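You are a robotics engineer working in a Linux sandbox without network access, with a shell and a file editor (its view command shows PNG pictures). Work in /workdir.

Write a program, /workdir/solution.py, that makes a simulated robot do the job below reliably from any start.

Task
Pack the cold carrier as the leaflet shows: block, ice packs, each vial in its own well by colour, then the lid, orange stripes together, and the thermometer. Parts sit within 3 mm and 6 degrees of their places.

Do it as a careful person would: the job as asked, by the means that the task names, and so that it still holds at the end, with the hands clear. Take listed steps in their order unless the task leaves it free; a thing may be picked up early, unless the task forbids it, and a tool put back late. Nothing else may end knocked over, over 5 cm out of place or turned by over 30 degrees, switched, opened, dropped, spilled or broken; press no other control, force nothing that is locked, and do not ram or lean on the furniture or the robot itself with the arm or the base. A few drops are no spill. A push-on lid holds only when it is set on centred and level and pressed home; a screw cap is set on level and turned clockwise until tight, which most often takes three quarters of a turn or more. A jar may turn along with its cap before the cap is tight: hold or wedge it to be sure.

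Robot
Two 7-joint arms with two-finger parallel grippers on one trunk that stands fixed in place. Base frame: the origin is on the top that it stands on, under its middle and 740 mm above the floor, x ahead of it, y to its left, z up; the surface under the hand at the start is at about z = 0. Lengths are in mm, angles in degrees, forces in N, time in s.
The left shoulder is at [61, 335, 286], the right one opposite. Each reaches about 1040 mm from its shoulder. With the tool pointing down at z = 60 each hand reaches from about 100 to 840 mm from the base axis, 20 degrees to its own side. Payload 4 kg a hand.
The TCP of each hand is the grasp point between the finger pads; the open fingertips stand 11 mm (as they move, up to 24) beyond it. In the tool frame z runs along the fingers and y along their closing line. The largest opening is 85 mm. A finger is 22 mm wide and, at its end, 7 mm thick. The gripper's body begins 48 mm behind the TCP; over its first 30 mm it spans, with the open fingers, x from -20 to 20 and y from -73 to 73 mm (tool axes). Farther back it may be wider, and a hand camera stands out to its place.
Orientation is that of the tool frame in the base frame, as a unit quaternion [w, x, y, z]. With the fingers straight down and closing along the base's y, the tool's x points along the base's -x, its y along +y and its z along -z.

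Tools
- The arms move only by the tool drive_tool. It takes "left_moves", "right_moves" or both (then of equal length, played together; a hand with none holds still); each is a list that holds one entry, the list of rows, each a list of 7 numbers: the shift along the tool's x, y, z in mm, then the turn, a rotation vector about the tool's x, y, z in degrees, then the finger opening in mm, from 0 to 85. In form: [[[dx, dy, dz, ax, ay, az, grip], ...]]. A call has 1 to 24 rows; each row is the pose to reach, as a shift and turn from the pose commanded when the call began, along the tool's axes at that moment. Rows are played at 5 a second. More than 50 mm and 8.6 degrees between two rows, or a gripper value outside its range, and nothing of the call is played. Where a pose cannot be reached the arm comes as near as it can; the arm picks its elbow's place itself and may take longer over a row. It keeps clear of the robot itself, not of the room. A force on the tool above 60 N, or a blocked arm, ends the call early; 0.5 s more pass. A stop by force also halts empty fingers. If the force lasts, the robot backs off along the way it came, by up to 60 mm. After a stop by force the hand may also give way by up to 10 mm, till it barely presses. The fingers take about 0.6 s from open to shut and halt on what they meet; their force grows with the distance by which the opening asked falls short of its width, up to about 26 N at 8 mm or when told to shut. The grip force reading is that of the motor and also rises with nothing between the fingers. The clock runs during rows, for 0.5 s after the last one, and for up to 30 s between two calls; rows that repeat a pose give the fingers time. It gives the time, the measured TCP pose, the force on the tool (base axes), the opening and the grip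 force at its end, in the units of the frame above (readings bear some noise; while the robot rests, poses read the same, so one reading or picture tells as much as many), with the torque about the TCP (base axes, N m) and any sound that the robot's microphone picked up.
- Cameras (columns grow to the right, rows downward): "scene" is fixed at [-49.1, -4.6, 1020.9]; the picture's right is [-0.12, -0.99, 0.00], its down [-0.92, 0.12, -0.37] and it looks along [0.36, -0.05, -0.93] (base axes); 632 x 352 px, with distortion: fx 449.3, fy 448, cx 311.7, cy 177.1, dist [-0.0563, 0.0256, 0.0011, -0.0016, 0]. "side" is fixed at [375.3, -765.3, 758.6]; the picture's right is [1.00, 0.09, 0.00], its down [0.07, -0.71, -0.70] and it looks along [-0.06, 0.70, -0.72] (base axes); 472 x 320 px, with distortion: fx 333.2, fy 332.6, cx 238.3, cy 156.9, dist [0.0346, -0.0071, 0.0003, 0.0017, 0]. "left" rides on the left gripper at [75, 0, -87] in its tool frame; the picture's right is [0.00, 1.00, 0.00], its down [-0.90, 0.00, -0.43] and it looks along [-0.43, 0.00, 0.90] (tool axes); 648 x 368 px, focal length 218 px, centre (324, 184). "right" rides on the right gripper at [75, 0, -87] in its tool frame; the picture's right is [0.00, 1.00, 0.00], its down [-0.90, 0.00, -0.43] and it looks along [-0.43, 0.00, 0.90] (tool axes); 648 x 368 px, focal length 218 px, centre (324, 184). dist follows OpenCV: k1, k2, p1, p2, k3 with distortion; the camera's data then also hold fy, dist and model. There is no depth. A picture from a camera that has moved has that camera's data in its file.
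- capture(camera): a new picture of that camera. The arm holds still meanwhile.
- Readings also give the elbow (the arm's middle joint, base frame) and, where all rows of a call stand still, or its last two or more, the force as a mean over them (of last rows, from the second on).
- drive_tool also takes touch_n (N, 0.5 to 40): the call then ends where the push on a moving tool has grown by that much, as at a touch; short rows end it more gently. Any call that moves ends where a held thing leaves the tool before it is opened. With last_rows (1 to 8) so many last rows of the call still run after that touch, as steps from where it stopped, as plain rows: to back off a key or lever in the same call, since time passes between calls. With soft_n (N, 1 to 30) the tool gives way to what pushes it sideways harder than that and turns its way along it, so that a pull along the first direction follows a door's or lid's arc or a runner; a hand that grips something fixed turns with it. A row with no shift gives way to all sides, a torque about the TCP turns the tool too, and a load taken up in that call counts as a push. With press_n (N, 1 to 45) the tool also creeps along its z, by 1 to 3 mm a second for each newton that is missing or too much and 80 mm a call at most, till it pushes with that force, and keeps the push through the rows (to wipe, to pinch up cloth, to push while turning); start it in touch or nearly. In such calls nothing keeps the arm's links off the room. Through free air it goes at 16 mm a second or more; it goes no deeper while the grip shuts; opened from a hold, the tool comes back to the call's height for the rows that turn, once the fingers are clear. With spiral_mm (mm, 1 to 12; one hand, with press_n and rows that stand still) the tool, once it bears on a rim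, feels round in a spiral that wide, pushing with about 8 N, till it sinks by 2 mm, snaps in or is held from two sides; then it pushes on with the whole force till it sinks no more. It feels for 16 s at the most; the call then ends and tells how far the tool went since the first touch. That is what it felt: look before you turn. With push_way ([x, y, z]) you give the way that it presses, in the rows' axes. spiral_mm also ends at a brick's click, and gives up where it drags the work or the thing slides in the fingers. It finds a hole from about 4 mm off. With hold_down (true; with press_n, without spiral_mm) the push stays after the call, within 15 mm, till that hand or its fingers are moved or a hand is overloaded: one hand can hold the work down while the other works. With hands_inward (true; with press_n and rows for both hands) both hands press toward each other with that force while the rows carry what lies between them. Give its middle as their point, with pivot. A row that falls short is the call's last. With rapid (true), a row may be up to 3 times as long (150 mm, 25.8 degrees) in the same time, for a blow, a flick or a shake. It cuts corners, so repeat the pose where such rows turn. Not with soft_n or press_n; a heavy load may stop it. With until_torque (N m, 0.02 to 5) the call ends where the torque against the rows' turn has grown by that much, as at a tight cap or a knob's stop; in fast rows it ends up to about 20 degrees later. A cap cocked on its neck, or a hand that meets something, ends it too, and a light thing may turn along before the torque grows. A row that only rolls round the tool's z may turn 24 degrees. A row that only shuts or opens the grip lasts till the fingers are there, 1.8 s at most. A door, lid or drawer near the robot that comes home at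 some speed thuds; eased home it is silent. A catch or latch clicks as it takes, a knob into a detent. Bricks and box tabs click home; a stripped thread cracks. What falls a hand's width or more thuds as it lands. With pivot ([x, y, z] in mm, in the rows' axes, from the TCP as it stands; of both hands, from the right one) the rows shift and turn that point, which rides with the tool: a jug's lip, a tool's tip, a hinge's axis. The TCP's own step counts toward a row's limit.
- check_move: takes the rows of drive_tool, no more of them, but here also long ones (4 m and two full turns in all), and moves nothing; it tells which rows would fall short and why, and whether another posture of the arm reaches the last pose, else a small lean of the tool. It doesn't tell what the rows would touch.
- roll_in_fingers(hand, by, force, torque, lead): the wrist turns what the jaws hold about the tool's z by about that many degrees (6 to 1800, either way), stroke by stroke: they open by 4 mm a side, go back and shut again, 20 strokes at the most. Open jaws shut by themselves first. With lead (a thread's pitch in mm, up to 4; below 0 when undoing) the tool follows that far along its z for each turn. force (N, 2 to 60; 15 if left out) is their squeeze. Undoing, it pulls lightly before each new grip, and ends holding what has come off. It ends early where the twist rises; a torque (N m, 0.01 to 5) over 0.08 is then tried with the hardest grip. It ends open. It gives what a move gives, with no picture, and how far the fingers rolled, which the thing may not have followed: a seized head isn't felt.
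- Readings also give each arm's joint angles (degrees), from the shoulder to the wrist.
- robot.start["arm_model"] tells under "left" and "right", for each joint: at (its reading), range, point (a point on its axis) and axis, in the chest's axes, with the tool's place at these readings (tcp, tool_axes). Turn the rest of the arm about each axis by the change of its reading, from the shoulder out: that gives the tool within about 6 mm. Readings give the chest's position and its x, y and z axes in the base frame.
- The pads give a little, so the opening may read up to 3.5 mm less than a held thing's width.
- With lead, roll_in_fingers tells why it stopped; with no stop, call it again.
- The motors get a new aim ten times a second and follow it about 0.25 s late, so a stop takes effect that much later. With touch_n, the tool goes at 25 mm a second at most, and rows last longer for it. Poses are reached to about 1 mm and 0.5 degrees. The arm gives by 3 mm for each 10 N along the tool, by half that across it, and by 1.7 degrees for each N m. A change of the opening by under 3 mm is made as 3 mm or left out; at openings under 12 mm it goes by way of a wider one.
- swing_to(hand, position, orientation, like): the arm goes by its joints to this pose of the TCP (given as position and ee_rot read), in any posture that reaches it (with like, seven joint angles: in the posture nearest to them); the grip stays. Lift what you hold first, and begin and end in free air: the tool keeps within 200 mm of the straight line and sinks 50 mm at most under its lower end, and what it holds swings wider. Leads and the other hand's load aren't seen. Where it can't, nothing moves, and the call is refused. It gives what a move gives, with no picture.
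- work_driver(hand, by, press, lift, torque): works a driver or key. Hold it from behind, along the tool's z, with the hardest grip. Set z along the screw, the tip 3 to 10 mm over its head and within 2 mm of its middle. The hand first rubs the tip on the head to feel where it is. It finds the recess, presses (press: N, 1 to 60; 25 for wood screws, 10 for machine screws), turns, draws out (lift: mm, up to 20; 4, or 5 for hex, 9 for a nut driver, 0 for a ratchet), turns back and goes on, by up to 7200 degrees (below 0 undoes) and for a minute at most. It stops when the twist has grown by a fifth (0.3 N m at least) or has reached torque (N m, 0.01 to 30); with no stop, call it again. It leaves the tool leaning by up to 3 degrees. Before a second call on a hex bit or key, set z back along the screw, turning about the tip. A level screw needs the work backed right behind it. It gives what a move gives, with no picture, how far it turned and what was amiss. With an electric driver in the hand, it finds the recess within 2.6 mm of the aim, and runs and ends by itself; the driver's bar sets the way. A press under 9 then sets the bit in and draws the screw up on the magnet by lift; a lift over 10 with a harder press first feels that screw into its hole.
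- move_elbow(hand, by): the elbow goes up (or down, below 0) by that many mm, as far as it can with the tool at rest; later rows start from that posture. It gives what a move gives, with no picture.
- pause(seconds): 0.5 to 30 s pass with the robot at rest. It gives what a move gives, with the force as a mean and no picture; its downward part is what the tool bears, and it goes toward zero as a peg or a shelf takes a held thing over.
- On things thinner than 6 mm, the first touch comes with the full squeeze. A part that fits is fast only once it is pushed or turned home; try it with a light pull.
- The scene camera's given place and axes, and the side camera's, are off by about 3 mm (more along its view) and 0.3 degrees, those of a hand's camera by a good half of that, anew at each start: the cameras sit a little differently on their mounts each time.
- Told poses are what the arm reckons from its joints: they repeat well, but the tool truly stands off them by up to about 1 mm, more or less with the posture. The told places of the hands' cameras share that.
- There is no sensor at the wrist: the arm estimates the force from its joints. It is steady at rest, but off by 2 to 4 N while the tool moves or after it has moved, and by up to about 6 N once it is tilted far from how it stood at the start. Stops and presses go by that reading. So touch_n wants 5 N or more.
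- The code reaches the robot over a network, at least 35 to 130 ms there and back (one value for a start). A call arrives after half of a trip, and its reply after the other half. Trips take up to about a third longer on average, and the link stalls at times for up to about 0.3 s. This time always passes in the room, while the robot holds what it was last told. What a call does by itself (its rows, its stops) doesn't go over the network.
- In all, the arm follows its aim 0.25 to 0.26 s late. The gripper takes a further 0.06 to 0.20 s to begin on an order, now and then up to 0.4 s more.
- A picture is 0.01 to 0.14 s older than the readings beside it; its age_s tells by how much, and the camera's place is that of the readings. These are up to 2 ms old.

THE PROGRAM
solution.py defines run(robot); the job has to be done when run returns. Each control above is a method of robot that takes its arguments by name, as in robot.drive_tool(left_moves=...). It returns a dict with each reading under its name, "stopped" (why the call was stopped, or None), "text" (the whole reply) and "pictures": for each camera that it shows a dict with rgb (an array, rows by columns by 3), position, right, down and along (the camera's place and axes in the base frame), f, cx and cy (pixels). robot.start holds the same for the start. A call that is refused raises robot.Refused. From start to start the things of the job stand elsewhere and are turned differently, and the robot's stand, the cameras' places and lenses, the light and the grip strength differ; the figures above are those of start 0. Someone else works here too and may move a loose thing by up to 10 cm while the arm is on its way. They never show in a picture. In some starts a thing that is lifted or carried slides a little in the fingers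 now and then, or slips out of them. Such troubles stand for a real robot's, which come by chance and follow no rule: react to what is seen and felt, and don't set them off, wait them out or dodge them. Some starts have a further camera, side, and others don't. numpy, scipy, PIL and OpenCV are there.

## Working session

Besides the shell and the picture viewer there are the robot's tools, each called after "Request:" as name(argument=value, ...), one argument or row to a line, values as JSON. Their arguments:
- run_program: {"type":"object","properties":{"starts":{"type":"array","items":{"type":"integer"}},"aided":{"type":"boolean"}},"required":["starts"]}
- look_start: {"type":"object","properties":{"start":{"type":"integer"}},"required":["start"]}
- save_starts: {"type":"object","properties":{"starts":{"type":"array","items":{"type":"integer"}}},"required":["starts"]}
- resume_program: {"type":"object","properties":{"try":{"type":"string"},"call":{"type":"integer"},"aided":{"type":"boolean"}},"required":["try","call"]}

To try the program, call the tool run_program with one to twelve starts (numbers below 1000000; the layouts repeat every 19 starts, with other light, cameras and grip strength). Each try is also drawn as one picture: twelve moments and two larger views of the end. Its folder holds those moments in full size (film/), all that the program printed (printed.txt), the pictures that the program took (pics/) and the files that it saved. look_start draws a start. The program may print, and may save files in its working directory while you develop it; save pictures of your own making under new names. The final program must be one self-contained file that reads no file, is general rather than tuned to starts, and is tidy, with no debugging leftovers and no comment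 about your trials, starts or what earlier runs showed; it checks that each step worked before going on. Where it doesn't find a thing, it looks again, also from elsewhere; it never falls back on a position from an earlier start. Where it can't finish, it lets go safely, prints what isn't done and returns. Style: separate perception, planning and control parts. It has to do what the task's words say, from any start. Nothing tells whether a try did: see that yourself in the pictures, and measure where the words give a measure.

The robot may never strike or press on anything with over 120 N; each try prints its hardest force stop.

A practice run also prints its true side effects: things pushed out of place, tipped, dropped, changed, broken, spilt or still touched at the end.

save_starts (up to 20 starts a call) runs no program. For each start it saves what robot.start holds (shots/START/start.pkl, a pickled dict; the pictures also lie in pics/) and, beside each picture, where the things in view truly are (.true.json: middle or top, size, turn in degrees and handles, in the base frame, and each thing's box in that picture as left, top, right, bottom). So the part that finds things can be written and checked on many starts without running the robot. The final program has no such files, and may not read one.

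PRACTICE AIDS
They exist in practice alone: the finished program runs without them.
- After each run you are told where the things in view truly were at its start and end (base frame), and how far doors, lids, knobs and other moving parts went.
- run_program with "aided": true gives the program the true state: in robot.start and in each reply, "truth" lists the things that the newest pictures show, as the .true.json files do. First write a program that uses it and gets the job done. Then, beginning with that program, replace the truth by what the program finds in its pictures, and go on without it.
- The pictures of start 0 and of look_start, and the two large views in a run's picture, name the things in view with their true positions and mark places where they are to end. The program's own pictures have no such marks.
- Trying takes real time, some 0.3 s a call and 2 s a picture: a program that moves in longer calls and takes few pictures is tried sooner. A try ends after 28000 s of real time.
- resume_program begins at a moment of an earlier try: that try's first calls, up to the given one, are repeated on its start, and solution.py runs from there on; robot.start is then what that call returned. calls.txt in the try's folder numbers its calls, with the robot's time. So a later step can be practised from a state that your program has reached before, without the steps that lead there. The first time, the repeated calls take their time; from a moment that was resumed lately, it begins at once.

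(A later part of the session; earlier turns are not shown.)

```bash
cd /workdir && sed -n 1,620p solution.py
```

```text
"""Packs the cold carrier as its leaflet shows.

Lengths are in mm, angles in degrees, poses are 4 x 4 matrices in the base frame. After some
geometry and the things of the job come the three parts: perception, planning and control.
"""
import collections
import contextlib
import copy
import functools
import heapq
import itertools
from dataclasses import dataclass, field

import cv2
import numpy as np
from numpy.linalg import inv, norm
from scipy.ndimage import median_filter
from scipy.optimize import least_squares
from scipy.spatial.transform import Rotation

# ======================================================================================
# Geometry
# ======================================================================================


def shift(x=0.0, y=0.0, z=0.0):
    pose = np.eye(4)
    pose[:3, 3] = x, y, z
    return pose


def turn(x=0.0, y=0.0, z=0.0):
    """The pose that turns by a rotation vector."""
    pose = np.eye(4)
    pose[:3, :3] = cv2.Rodrigues(np.radians([x, y, z]))[0]
    return pose


def rotation_vector(pose):
    return np.degrees(Rotation.from_matrix(pose[:3, :3]).as_rotvec())


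def carry(pose, points):
    """Points of a pose's own frame in the outer frame; a stack of poses gives a stack."""
    if pose.ndim == 2:
        return points @ pose[:3, :3].T + pose[:3, 3]
    return points @ pose[:, :3, :3].transpose(0, 2, 1) + pose[:, None, :3, 3]


def heading(vector):
    return np.degrees(np.arctan2(vector[1], vector[0]))


def wrap(angle):
    return (angle + 180) % 360 - 180


def tilt(pose):
    """The angle between a pose's z axis and straight up."""
    return np.degrees(np.arccos(np.clip(pose[2, 2], -1, 1)))


def apart(first, second):
    """The distance and the angle between two poses."""
    between = inv(first) @ second
    return norm(between[:3, 3]), norm(rotation_vector(between))


def unit(vectors):
    return vectors / np.maximum(norm(vectors, axis=-1, keepdims=True), 1e-9)


def spots(xs, ys, zs):
    return np.array(list(itertools.product(xs, ys, zs)), float)


class Prism:
    """An upright prism whose section is a rounded rectangle or a circle. Its upper and lower
    edges are rounded off by the bevel."""

    def __init__(self, length, width, radius, bottom, top, x=0.0, y=0.0, bevel=0.0):
        self.radius, self.bottom, self.top, self.bevel = radius, bottom, top, bevel
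        self.middle = np.array([x, y, (bottom + top) / 2])
        self.half = np.array([length, width, top - bottom]) / 2
        self.core = self.half[:2] - radius

    def ring(self, spacing):
        """Points round the section, their outward normals and the length that each stands for."""
        points, normals, lengths = [], [], []
        for quarter, corner in enumerate(self.core * [[1, 1], [-1, 1], [-1, -1], [1, -1]]):
            out = np.array([np.cos(quarter * np.pi / 2), np.sin(quarter * np.pi / 2)])
            back = np.array([out[1], -out[0]])
            straight, arc = 2 * self.core[1 - quarter % 2], self.radius * np.pi / 2
            count = int(np.ceil(straight / spacing))
            for k in range(count):
                points.append(corner + self.radius * out + back * straight * (k + 0.5) / count)
                normals.append(out)
                lengths.append(straight / count)
            count = round(arc / spacing) if self.core.any() else max(2, round(arc / spacing))
            for k in range(count):
                angle = (quarter + (k + 0.5) / count) * np.pi / 2
                normals.append([np.cos(angle), np.sin(angle)])
                points.append(corner + self.radius * np.array(normals[-1]))
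                lengths.append(arc / count)
        return np.array(points) + self.middle[:2], np.array(normals), np.array(lengths)

    def flank(self, eyes, side):
        """Where the section's outline turns away from each eye, on its left or right side."""
        eyes = eyes[:, :2] - self.middle[:2]
        point = np.zeros_like(eyes)
        for _ in range(3):
            normal = unit(point - eyes)[:, ::-1] * [-side, side]
            point = np.sign(normal) * self.core + self.radius * normal
        return point + self.middle[:2], (np.abs(eyes) > self.half[:2] + 5).any(axis=1)

    def distance(self, points):
        """The distance of points from the prism, below zero inside it."""
        offset = np.abs(points - self.middle)
        flat = offset[..., :2] - self.core
        sideways = (np.hypot(*np.moveaxis(np.maximum(flat, 0), -1, 0))
                    + np.minimum(flat.max(axis=-1), 0) - self.radius)
        upward = offset[..., 2] - self.half[2]
        return (np.hypot(np.maximum(sideways, 0), np.maximum(upward, 0))
                + np.minimum(np.maximum(sideways, upward), 0))

    def hides(self, points, eye, margin):
        """Whether the prism, grown by the margin, stands between each point and the eye."""
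        start, ray = points - self.middle, eye - points + 1e-9
        half = self.half + margin
        if self.core.any():
            half[:2] -= 0.3 * self.radius * (margin < 0)
        ends = np.array([(-half - start) / ray, (half - start) / ray])
        enter = np.maximum(ends.min(axis=0).max(axis=-1), 0)
        leave = np.minimum(ends.max(axis=0).min(axis=-1), 1)
        if self.core.any():
            return enter < leave
        start, ray = start[..., :2], ray[..., :2]
        nearest = np.clip(-(start * ray).sum(-1) / (ray * ray).sum(-1), enter, leave)
        return (enter < leave) & (norm(start + nearest[..., None] * ray, axis=-1) < half[0])

    def surface(self, spacing):
        """Points all over the prism's sides and ends."""
        ring = self.ring(spacing)[0] - self.middle[:2]
        levels = np.linspace(-1, 1, 1 + int(np.ceil(2 * self.half[2] / spacing)))
        scales = np.linspace(1, 0, 1 + int(np.ceil(self.half[:2].min() / spacing)))[1:]
        rings = [(1, level) for level in levels] + list(itertools.product(scales, (-1, 1)))
        return self.middle + np.vstack([
            np.column_stack([ring * scale, np.full(len(ring), level * self.half[2])])
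            for scale, level in rings])


def cylinder(diameter, bottom, top, x=0.0, y=0.0, bevel=0.0):
    return Prism(diameter, diameter, diameter / 2, bottom, top, x, y, bevel)


# ======================================================================================
# The things of the job. Each has its frame in the middle of its foot, with z up.
# ======================================================================================

UPRIGHT = [(0, 0)]


@dataclass(eq=False)
class Shape:
    solids: list                                 # prisms that make up its body
    marks: list = field(default_factory=list)    # (flat prism, 1 if darker inside, -1 if lighter)
    patches: list = field(default_factory=list)  # (colour, points that show it)
    rests: list = (UPRIGHT,)                     # groups of tilts (about x, y), likeliest first
    steady: tuple = ((0, 0),)                    # tilts in which to set it down, best first
    sinks: tuple = (0,)                          # how deep it may stand in a board
    sure: float = 0.45                           # the share of edges that leaves no doubt
    seams: tuple = ()                            # heights at which solids meet without an edge
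    marks_only: bool = False                     # the solids' edges are not to be seen
    outlines: dict = field(default_factory=dict)

    def __post_init__(self):
        self.skin = np.vstack([solid.surface(min(12.0, solid.half.max())) for solid in self.solids])
        self.middle = (self.skin.min(axis=0) + self.skin.max(axis=0)) / 2
        self.height = self.skin[:, 2].max()
        self.girth = np.ptp(self.skin[:, :2], axis=0).min()
        self.reach = norm(self.skin - self.middle, axis=1).max()
        self.round = not any(solid.core.any() for solid in self.solids)
        self.probes = self.middle + self.reach * spots(*([[0], [0], (-1, 1)] if self.round
                                                         else [(-1, 1), [0], (0, 1)]))


@dataclass(eq=False)
class Thing:
    name: str
    shape: Shape
    pose: np.ndarray = None
    last_place: np.ndarray = None                # where it was when it was lost
    confirmed: bool = False                      # it has been seen since it was last let go
    turn_known: bool = False                     # of the thermometer: its needle has been seen
    doubtful: bool = False                       # the pictures bear its pose out only weakly
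    refuted: list = field(default_factory=list)  # places where it seemed to be but wasn't
    parts: tuple = ()                            # other things that its shape takes in

    @property
    def middle(self):
        return carry(self.pose, self.shape.middle)


WELLS = {"green": (-34, 14), "red": (0, 14), "white": (34, 14),
         "yellow": (-34, -14), "black": (0, -14), "blue": (34, -14)}
SLOTS = (-68, 68)
PORT = (56, 34)
BOARD_TOP = 16
HUB_HEIGHT, NEEDLE_ANGLE = 48.5, 31.2

BASE = Shape(
    [Prism(195.1, 115.1, 11.3, 0.7, 41.7), Prism(170.2, 89.2, 2.3, 41.7, 52)],
    [(Prism(99.4, 55.2, 0, 51.5, 51.5), 1), (Prism(160, 6, 0, 42.4, 42.4, y=-53), 0)]
    + [(Prism(19.3, 57, 0, 51.5, 51.5, x=x), 1) for x in SLOTS],
    [("orange", spots((-70, -35, 0, 35, 70), [-53], [42.5])),
     ("dark", spots((-70, 0, 70), (-36, 36), [52]))])
BLOCK = Shape(
    [Prism(97, 53.2, 1.5, 1, 42)],
    [(cylinder(14.3, 42, 42, x, y), 1) for x, y in WELLS.values()],
    [("dim", spots((-34, 0, 34), (-14, 14), [42])), ("plain", spots((-17, 17), (-14, 14), [42]))],
    rests=[UPRIGHT, [(25, 0), (0, 20)], [(90, 0), (0, 90), (180, 0)]],
    steady=((0, 0), (0, 90), (90, 0), (180, 0)))
ICE_PACK = Shape(
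    [Prism(17.9, 55.6, 5, 2.5, 63.5)],
    patches=[("ice", spots((-5, 5), (-22, 0, 22), (20, 40, 60)))],
    rests=[UPRIGHT, [(0, 90), (90, 0)], [(0, 35), (0, 70), (45, 0)]],
    steady=((0, 0), (90, 0), (0, 90)), sinks=(0, 12), sure=0.4)
LID = Shape(
    [Prism(196, 116, 12.8, 0, 69.3), Prism(58, 15.1, 2.2, 70, 92.5)],
    [(cylinder(18.5, 69.8, 69.8, *PORT), -1), (cylinder(6, 69.8, 69.8, *PORT), 1)],
    [("navy", spots((-88, -50, 88), (-48, 0, 48), [70])), ("dark", spots((-20, 0, 20), [0], [92])),
     ("plain", spots((52, 60), (30, 38), [70]))],
    rests=[UPRIGHT, [(18, 0), (-18, 0), (0, 14), (0, -14)]])
VIAL = [cylinder(13, 39, 50), cylinder(12.4, 12, 37), cylinder(12, 1.5, 12)]
VIALS = {colour: Shape(
    VIAL, seams=(12, 37, 39) if colour == "white" else (),
    patches=[("plain", spots([0], [0], (43, 49))) if colour == "white" else
             (colour, spots([0], [0], (16, 24, 31, 43, 49)))],
    rests=[UPRIGHT, [(90, 0)], [(180, 0), (60, 0), (120, 0)]],
    steady=((0, 0), (90, 0)), sinks=(0, 12), sure=0.4)
    for colour in WELLS}
THERMOMETER = Shape(
    [cylinder(32, 34, 48, bevel=1.5), cylinder(4, 0.5, 36, bevel=2)],
    [(cylinder(28.8, 48, 48), -1)],
    rests=[UPRIGHT + [(180, 0)], [(90, 0)], [(40, 0), (68, 0)]],
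    steady=((90, 0), (180, 0)), sinks=(12,), sure=0.4)
BOARD = Shape(
    [Prism(260, 280, 6, 0, 15.5)],
    patches=[("cream", np.vstack([spots((-120, 120), (-130, -65, 0, 65, 130), [16]),
                                  spots((-60, 0, 60), (-130, 130), [16])]))])
VIAL_HOLES = Shape(
    BOARD.solids, [(cylinder(14.5, 16, 16, x, y), 1) for x in (-75, 0, 75) for y in (-25, -90)],
    marks_only=True)
VIAL_BOARD = Shape(BOARD.solids + [cylinder(16, 16, 38, 75, 75)], VIAL_HOLES.marks, BOARD.patches)
BASKET = Shape(
    [Prism(286, 214, 20, 0, 92)],
    [(Prism(286, 214, 20, 85, 85), -1), (Prism(277, 205, 16, 85, 85), 1)],
    [("teal", spots((-60, 0), (-40, 0, 40), [55]))], marks_only=True)
LEAFLET = Shape(
    [Prism(420, 300, 0, -100, 0, y=150)], [(Prism(420, 300, 0, 0, 0, y=150), -1)],
    [("cream", spots((-205, -70, 70, 205), (5, 50), [0]))], marks_only=True)
# Finer shapes for what shows only from as near as a thing in the fingers is, or from the side.
CLOSE_UPS = {
    ICE_PACK: Shape([Prism(17.9, 55.6, 5, 0, 66, bevel=2.3)], patches=ICE_PACK.patches),
    THERMOMETER: Shape(THERMOMETER.solids,
                       THERMOMETER.marks + [(cylinder(2.6, HUB_HEIGHT, HUB_HEIGHT), 1)])}
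# A thermometer that stands face up: its side mirrors what is round it and shows no lower rim.
DIAL = Shape(THERMOMETER.solids, CLOSE_UPS[THERMOMETER].marks, seams=(34,))
# The carrier with everything in it that goes under the lid.
PACKED = Shape(
    BASE.solids + [Prism(97, 53.2, 1.5, 52, 66)]
    + [Prism(17.9, 55.6, 5, 52, 80, x=x) for x in SLOTS]
    + [cylinder(12.8, 66, 90, *well) for well in WELLS.values()],
    BASE.marks[1:2], BASE.patches[1:] + [("ice", spots(SLOTS, (-18, 0, 18), [80]))])
LEAFLET_STANCE = shift(z=5) @ turn(z=-90) @ turn(x=60)

# The leaflet: each part in its order, with its seat in the frame of the carrier's base, the part
# that has the hole for it, and how deep it goes into that hole.
Step = collections.namedtuple("Step", "seat support depth")
STEPS = {"block": Step(shift(z=24), "base", 28),
         "first ice pack": Step(shift(SLOTS[0], 0, 16), "base", 36),
         "second ice pack": Step(shift(SLOTS[1], 0, 16), "base", 36),
         **{f"{colour} vial": Step(shift(*well, 40), "block", 26)
            for colour, well in WELLS.items()},
         "lid": Step(shift(z=42), "base", 10),
         "thermometer": Step(shift(*PORT, 78), "lid", 35)}


def symmetries(shape):
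    """The turns that leave a shape looking the same."""
    if shape.round:
        return [turn(z=angle) for angle in range(0, 360, 15)]
    halves = {LID: [], BLOCK: [turn(z=180)], ICE_PACK: [turn(z=180), turn(x=180), turn(y=180)]}
    return [shift(*shape.middle) @ turned @ shift(*-shape.middle)
            for turned in [np.eye(4)] + halves[shape]]


# ======================================================================================
# Perception: pictures, and shapes fitted to them
# ======================================================================================

HUES = {"red": (0, 18), "orange": (-38, 16), "yellow": (-79, 16), "green": (-140, 22),
        "blue": (120, 16), "navy": (137, 12), "ice": (156, 10), "teal": (165, 14)}
SHADES = {"cream": (0, 0.25), "plain": (-0.5, -0.1), "dim": (0.2, -0.3), "dark": (-0.15, -0.5),
          "black": (-0.15, -0.5)}
CAMERA_MOUNT = shift(75.1, 0, -87.1) @ turn(y=-25.49) @ turn(z=90)


def fingertip(opening):
    """How far the fingertips stand beyond the TCP."""
    return np.sqrt(57.15 ** 2 - (opening / 2 - 5.8) ** 2) - 32.8


def finger_pieces(opening):
    """The corners of the convex pieces of both fingers, in the tool frame."""
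    y, z = opening / 2, fingertip(opening)
    pad = [(11, y, z), (11, y + 7, z), (11, y + 8, z - 38), (11, y, z - 38)]
    links = [(12, y + 7, z - 19), (12, y + 12, z - 19), (13.5, y + 32, z - 52),
             (13.5, y / 2 + 54, -100), (19.5, 5, -88), (19.5, y + 1, z - 42)]
    return [np.vstack([np.multiply(piece, (x, side, 1)) for x in (-1, 1)])
            for piece in (pad, links) for side in (-1, 1)]
< truncated lines 322-341 >
        self.channels[..., 1:] = cv2.GaussianBlur(self.channels[..., 1:], (0, 0), 0.6)
        self.clear = self._clear_of_gripper(opening)
        self.glare = self.rgb.max(axis=2) > 250  # where colours are bleached
        self.edges, self.noise = self._find_edges()
        self.chroma, self.light = self._find_tones()
        self.maps, self.spreads = {}, {}

    def _clear_of_gripper(self, opening):
        clear = np.ones(self.rgb.shape[:2], np.uint8)
        for piece in finger_pieces(opening):
            uv = self.pixels(carry(inv(CAMERA_MOUNT), piece))
            cv2.fillConvexPoly(clear, cv2.convexHull(np.round(uv).astype(np.int32)), 0)
        clear[int(self.centre[1] + 0.64 * self.focal):] = 0
        return cv2.erode(clear, np.ones((5, 5)), borderValue=0)

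    def _find_edges(self):
        """Thin edges as vectors of their doubled angle, and the slope that the grain causes."""
        smooth = cv2.GaussianBlur(self.channels, (0, 0), 0.8)
        dx, dy = (cv2.Sobel(smooth, cv2.CV_32F, *order, scale=1 / 8) for order in ((1, 0), (0, 1)))
        doubled = (dx * dx - dy * dy).sum(axis=2) + 2j * (dx * dy).sum(axis=2)
        slope, angle = np.sqrt(np.abs(doubled)), np.angle(doubled)
        noise = max(1.5, 2.0 * float(np.median(slope[self.clear > 0])))
        grid = np.dstack(np.indices(slope.shape)[::-1])
        across = np.dstack([np.cos(angle / 2), np.sin(angle / 2)])
        near, far = ([sample(slope, grid + side * step * across) for side in (-1, 1)]
                     for step in (1.0, 3.0))
        ridge = (slope - np.minimum(*far)).clip(0) * (slope >= np.maximum(*near)) * self.clear
        weight = ridge ** 2 / (ridge ** 2 + noise ** 2)
        return np.dstack([weight * np.cos(angle), weight * np.sin(angle)]), noise

    def spread_edges(self, blur):
        """The edges, widened so that a line that passes nearby still meets them."""
        if blur not in self.spreads:
            spread = cv2.GaussianBlur(self.edges, (0, 0), blur) * (2.5 * blur)
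            self.spreads[blur] = spread / np.maximum(norm(spread, axis=2, keepdims=True), 1)
        return self.spreads[blur]

    def _find_tones(self):
        """Each pixel's colour, as a complex number, and its lightness, against those of grey."""
        logs = np.log(cv2.GaussianBlur(self.rgb, (0, 0), 0.6) + 5)
        chroma = (logs[..., 0] - logs[..., 1]) + 1j * (logs[..., 2] - logs[..., 1])
        grey = (np.abs(chroma + 0.12j) < 0.2) & (self.clear > 0)
        grey |= not grey.any()
        cast = np.median(chroma[grey].real) + 1j * np.median(chroma[grey].imag)
        light = logs[..., 1] - np.median(logs[..., 1][grey]) + 0.25 * self.glare
        return chroma - cast, light.astype(np.float32)

    def likeness(self, colour):
        """How much each pixel has that colour, from 0 to 1, whatever the light is like."""
        if colour not in self.maps:
            vivid = np.clip((np.abs(self.chroma) - 0.14) / 0.16, 0, 1)
            if colour in HUES:
                hue, width = HUES[colour]
                off = wrap(np.angle(self.chroma, deg=True) - hue) / (width + 20 * self.glare)
                like = vivid * np.exp(-0.5 * off ** 2)
            else:
                start, full = SHADES[colour]
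                like = (1 - vivid) * np.clip((self.light - start) / (full - start), 0, 1)
            self.maps[colour] = like.astype(np.float32)
        return self.maps[colour]

    def from_tool(self, tool):
        """A copy of the view that is told in the frame of the tool, to look at its load."""
        view = copy.copy(self)
        view.camera = inv(tool) @ self.camera
        view.eye, view.distance = view.camera[:3, 3], 160
        return view

    def past(self, load):
        """A copy of the view with the part masked out that a thing in the hand covers."""
        kept = np.ones_like(self.clear)
        for solid in load.shape.solids:
            uv = self.pixels(carry(inv(self.camera) @ load.pose, solid.surface(12)))
            cv2.fillConvexPoly(kept, cv2.convexHull(np.round(uv).astype(np.int32)), 0)
        view = copy.copy(self)
        view.clear = self.clear * cv2.erode(kept, np.ones((7, 7)))
        view.edges, view.spreads = self.edges * view.clear[..., None], {}
        return view

    def without(self, things):
        """A copy of the view that lacks the edges which these things account for."""
        kept = np.ones_like(self.clear)
        for thing in things:
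            outline = Outline.of(thing.shape, 2.0)
            points, _, uv, _, length = (a[0] for a in outline.project(self, thing.pose[None]))
            shown = (length > 0) & (outline.large | (thing.shape.reach < 30))
            shown[shown] = ~outline.hidden(self, thing.pose, points[shown], [])
            columns, rows = np.round(uv[shown]).astype(int).T
            kept[rows, columns] = 0
            if thing.shape is LEAFLET:
                face = carry(inv(self.camera) @ thing.pose, LEAFLET.marks[0][0].surface(30))
                if (face[:, 2] > 20).any():
                    corners = np.round(self.pixels(face[face[:, 2] > 20])).astype(np.int32)
                    cv2.fillConvexPoly(kept, cv2.convexHull(corners), 0)
        view = copy.copy(self)
        view.edges, view.spreads = self.edges * cv2.erode(kept, np.ones((5, 5)))[..., None], {}
        return view

    def colours(self, image, points):
        """The values of an image of this view at points of the base frame."""
        uv = self.pixels(carry(inv(self.camera), points))
        return np.concatenate([sample(image, uv[None, first:first + 30000])[0]
                               for first in range(0, len(uv), 30000)])

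    def pixels(self, points):
        """Where points of the camera's frame lie in the picture."""
        return points[..., :2] / np.maximum(points[..., 2:], 1) * self.focal + self.centre

    def shows(self, points):
        """Whether points of the base frame lie in the picture, clear of the gripper."""
        uv = self.pixels(carry(inv(self.camera), np.reshape(points, (-1, 3))))
        column, row = np.round(uv).astype(int).T
        rows, columns = self.clear.shape
        return self.clear[row.clip(0, rows - 1), column.clip(0, columns - 1)] > 0

    def is_near(self, points, shape):
        """Whether a shape at each of the points is near enough to be worth looking for."""
        return norm(points - self.eye, axis=1) < 1.35 * self.distance + shape.reach

    def hidden(self, points, things):
        """Whether one of the things stands in front of each point of the base frame."""
        hidden = np.zeros(points.shape[:-1], bool)
        for thing in things:
            back = inv(thing.pose)
            own, eye = carry(back, points), carry(back, self.eye)
            for solid in thing.shape.solids:
                hidden |= solid.hides(own, eye, 0.5 if solid.top > 20 else -0.5)
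        return hidden


class Outline:
    """Points along all the edges that a shape may show."""

    def __init__(self, shape, spacing):
        self.shape = shape
        solids = [] if shape.marks_only else shape.solids
        rings = [(solid, height, face, 1, 0) for solid in solids
                 for height, face in ((solid.top, 1), (solid.bottom, -1))
                 if solid.half[:2].max() > spacing / 2 and height not in shape.seams]
        rings += [(mark, mark.top, 1, 0, darker) for mark, darker in shape.marks]
        rows = [[x, y, height, -ny, nx, 0, nx * sided, ny * sided, face, length, darker,
                 prism.bevel, prism.half.max() > 20]
                for prism, height, face, sided, darker in rings
                for (x, y), (nx, ny), length in zip(*prism.ring(spacing))]
        self.flanks = []
        for solid, side in itertools.product(solids, (-1, 1)):
            count = int(np.ceil(2 * solid.half[2] / spacing))
            length = 2 * (solid.half[2] - solid.bevel) / count
            self.flanks.append((solid, side, slice(len(rows), len(rows) + count)))
            rows += [[0, 0, solid.bottom + solid.bevel + (k + 0.5) * length, 0, 0, 1, 0, 0, 0,
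                      length, 0, 0, solid.half.max() > 20] for k in range(count)]
        rows = np.array(rows, np.float32)
        self.points, self.tangents, self.sides = rows[:, :3], rows[:, 3:6], rows[:, 6:8]
        self.faces, self.lengths, self.darker, self.bevels = rows[:, 8:12].T
        self.large = rows[:, 12] > 0

    @classmethod
    def of(cls, shape, spacing):
        if spacing not in shape.outlines:
            shape.outlines[spacing] = cls(shape, spacing)
        return shape.outlines[spacing]

    def project(self, view, poses):
        """For a stack of poses: the points in the shape's frame and in the camera's, their
        pixels, the edges' directions there, and the length in pixels that each point shows."""
        local = (inv(view.camera) @ poses).astype(np.float32)
        eyes = -np.einsum("nij,ni->nj", local[:, :3, :3], local[:, :3, 3])
        beside = eyes[:, :2] @ self.sides.T - (self.points[:, :2] * self.sides).sum(axis=1)
        over = (eyes[:, 2:] - self.points[:, 2]) * self.faces
        facing = (beside > 0) | (over > 0)
        points = np.tile(self.points, (len(poses), 1, 1))
        if self.bevels.any():
            slant = np.arctan2(np.abs(over) * (beside * over < 0), np.abs(beside))
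            points[..., :2] += (self.bevels * (np.sin(slant) - 1))[..., None] * self.sides
            points[..., 2] += self.bevels * (np.cos(slant) - 1) * self.faces
        for solid, side, span in self.flanks:
            place, outside = solid.flank(eyes, side)
            points[:, span, :2], facing[:, span] = place[:, None], outside[:, None]
        seen = carry(local, points)
        depth = np.maximum(seen[..., 2:], 1)
        rays = seen[..., :2] / depth
        tangents = self.tangents @ local[:, :3, :3].transpose(0, 2, 1)
        along = (tangents[..., :2] - rays * tangents[..., 2:]) * (view.focal / depth)
        scale = np.hypot(along[..., 0], along[..., 1]) + 1e-6
        uv = rays * view.focal + view.centre.astype(np.float32)
        length = facing * sample(view.clear, uv, smooth=False) * scale * self.lengths
        return points, seen, uv, along / scale[..., None], length

    def hidden(self, view, pose, points, others):
        """Which of the points the shape's own body or other things hide."""
        eye = carry(inv(pose), view.eye)
        hidden = view.hidden(carry(pose, points), others)
        for solid in self.shape.solids:
            hidden |= solid.hides(points, eye, -1.2)
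        return hidden


def in_sight(shape, poses, view):
    """The indices of the poses that the view shows from nearby, in handy portions."""
    middles = carry(poses, shape.middle[None])[:, 0]
    shown = view.shows(middles) | (shape.reach > 80)
    chosen = np.flatnonzero(shown & view.is_near(middles, shape))
    return [chosen[first:first + 2000] for first in range(0, len(chosen), 2000)]


def rate_places(shape, places, views):
    """A quick measure of how many of the views show any edges round each place."""
    sums = np.zeros((2, len(places)))
    for view in views:
        blur = 0.5 * shape.reach * view.focal / view.distance
        clear_edges = (norm(view.edges, axis=2) > 0.55).astype(np.float32)
        busy = np.minimum(cv2.GaussianBlur(clear_edges, (0, 0), blur) * blur / 0.5, 1)
        shown = view.shows(places) & view.is_near(places, shape)
        if shown.any():
            sums[:, shown] += [view.colours(busy, places[shown]), np.ones(shown.sum())]
    return sums[0] / (sums[1] + 0.3)


def rate_colours(shape, poses, views):
    """A quick measure of how well the views show the shape's colours at each pose."""
    sums = np.zeros((2, max(1, len(shape.patches)), len(poses)))
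    for view in views if shape.patches else ():
        for part in in_sight(shape, poses, view):
            local = inv(view.camera) @ poses[part]
            for index, (colour, points) in enumerate(shape.patches):
                uv = view.pixels(carry(local, points))
                clear = sample(view.clear, uv, smooth=False)
                sums[0, index, part] += (sample(view.likeness(colour), uv) * clear).mean(axis=1)
                sums[1, index, part] += clear.mean(axis=1)
    return (sums[0] / (sums[1] + 0.3)).mean(axis=0)


def rate_edges(shape, poses, views, step):
    """A quick measure of how well the views show the shape's edges within a step of each pose."""
    outline = Outline.of(shape, max(9.0, round(shape.reach / 2.5)))
    matched, total = np.zeros((2, len(poses)))
    for view in views:
        blur = max(0.7, round(step * view.focal / view.distance * 0.8) / 2)
        for part in in_sight(shape, poses, view):
            _, _, uv, along, length = outline.project(view, poses[part])
            matched[part] += (edge_match(view, blur, uv, along) * length).sum(axis=1)
            total[part] += length.sum(axis=1)
    return matched / (total + 2 * shape.reach)


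def edge_match(view, blur, uv, along):
    """1 where the picture has an edge in that direction, -1 where one runs across it."""
    found = sample(view.spread_edges(blur), uv)
    x, y = along[..., 0], along[..., 1]
    return found[..., 0] * (y * y - x * x) - found[..., 1] * (2 * x * y)


def judge(shape, pose, views, others, held=False):
    """The share of the shape's visible edges and colours that the views bear out, and the
    length of those edges in pixels. Edges that fall on each other count once, and those across
    the main direction count apart, since a long line alone proves little. Of a held thing, those
    from finger to finger count most, and shades of grey not at all, since it is in the hand's
    shadow."""
    outline = Outline.of(shape, 2.0 if shape.reach < 50 else 5.0)
    patches = [patch for patch in shape.patches if patch[0] in HUES or not held]
    matched, total = np.zeros((2, 2))
    colours = np.zeros((len(patches), 2))
    for view in views:
        points, _, uv, along, length = outline.project(view, pose[None])
        if not length.any():
            continue
        length = length[0] * ~outline.hidden(view, pose, points[0], others)
        cell = np.unique(np.round(uv[0] / 3) @ [1, 1j], return_inverse=True)[1]
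        length *= np.minimum(1, np.maximum(length, 4.5) / (np.bincount(cell, length)[cell] + 1e-6))
        doubled = (along[0] @ [1, 1j]) ** 2
        lengthwise = doubled.real < 0.5 if held else (doubled * np.conj(doubled @ length)).real > 0
        groups = np.array([lengthwise, ~lengthwise]) * length
        matched += groups @ edge_match(view, 0.9, uv, along)[0]
        total += groups.sum(axis=1)
        for sums, (colour, points) in zip(colours, patches):
            points = carry(pose, points)
            shown = view.shows(points) & ~view.hidden(points, others)
            sums += view.colours(view.likeness(colour), points) @ shown, shown.sum()
    colour = np.mean([like / count for like, count in colours if count] or [1.0])
```

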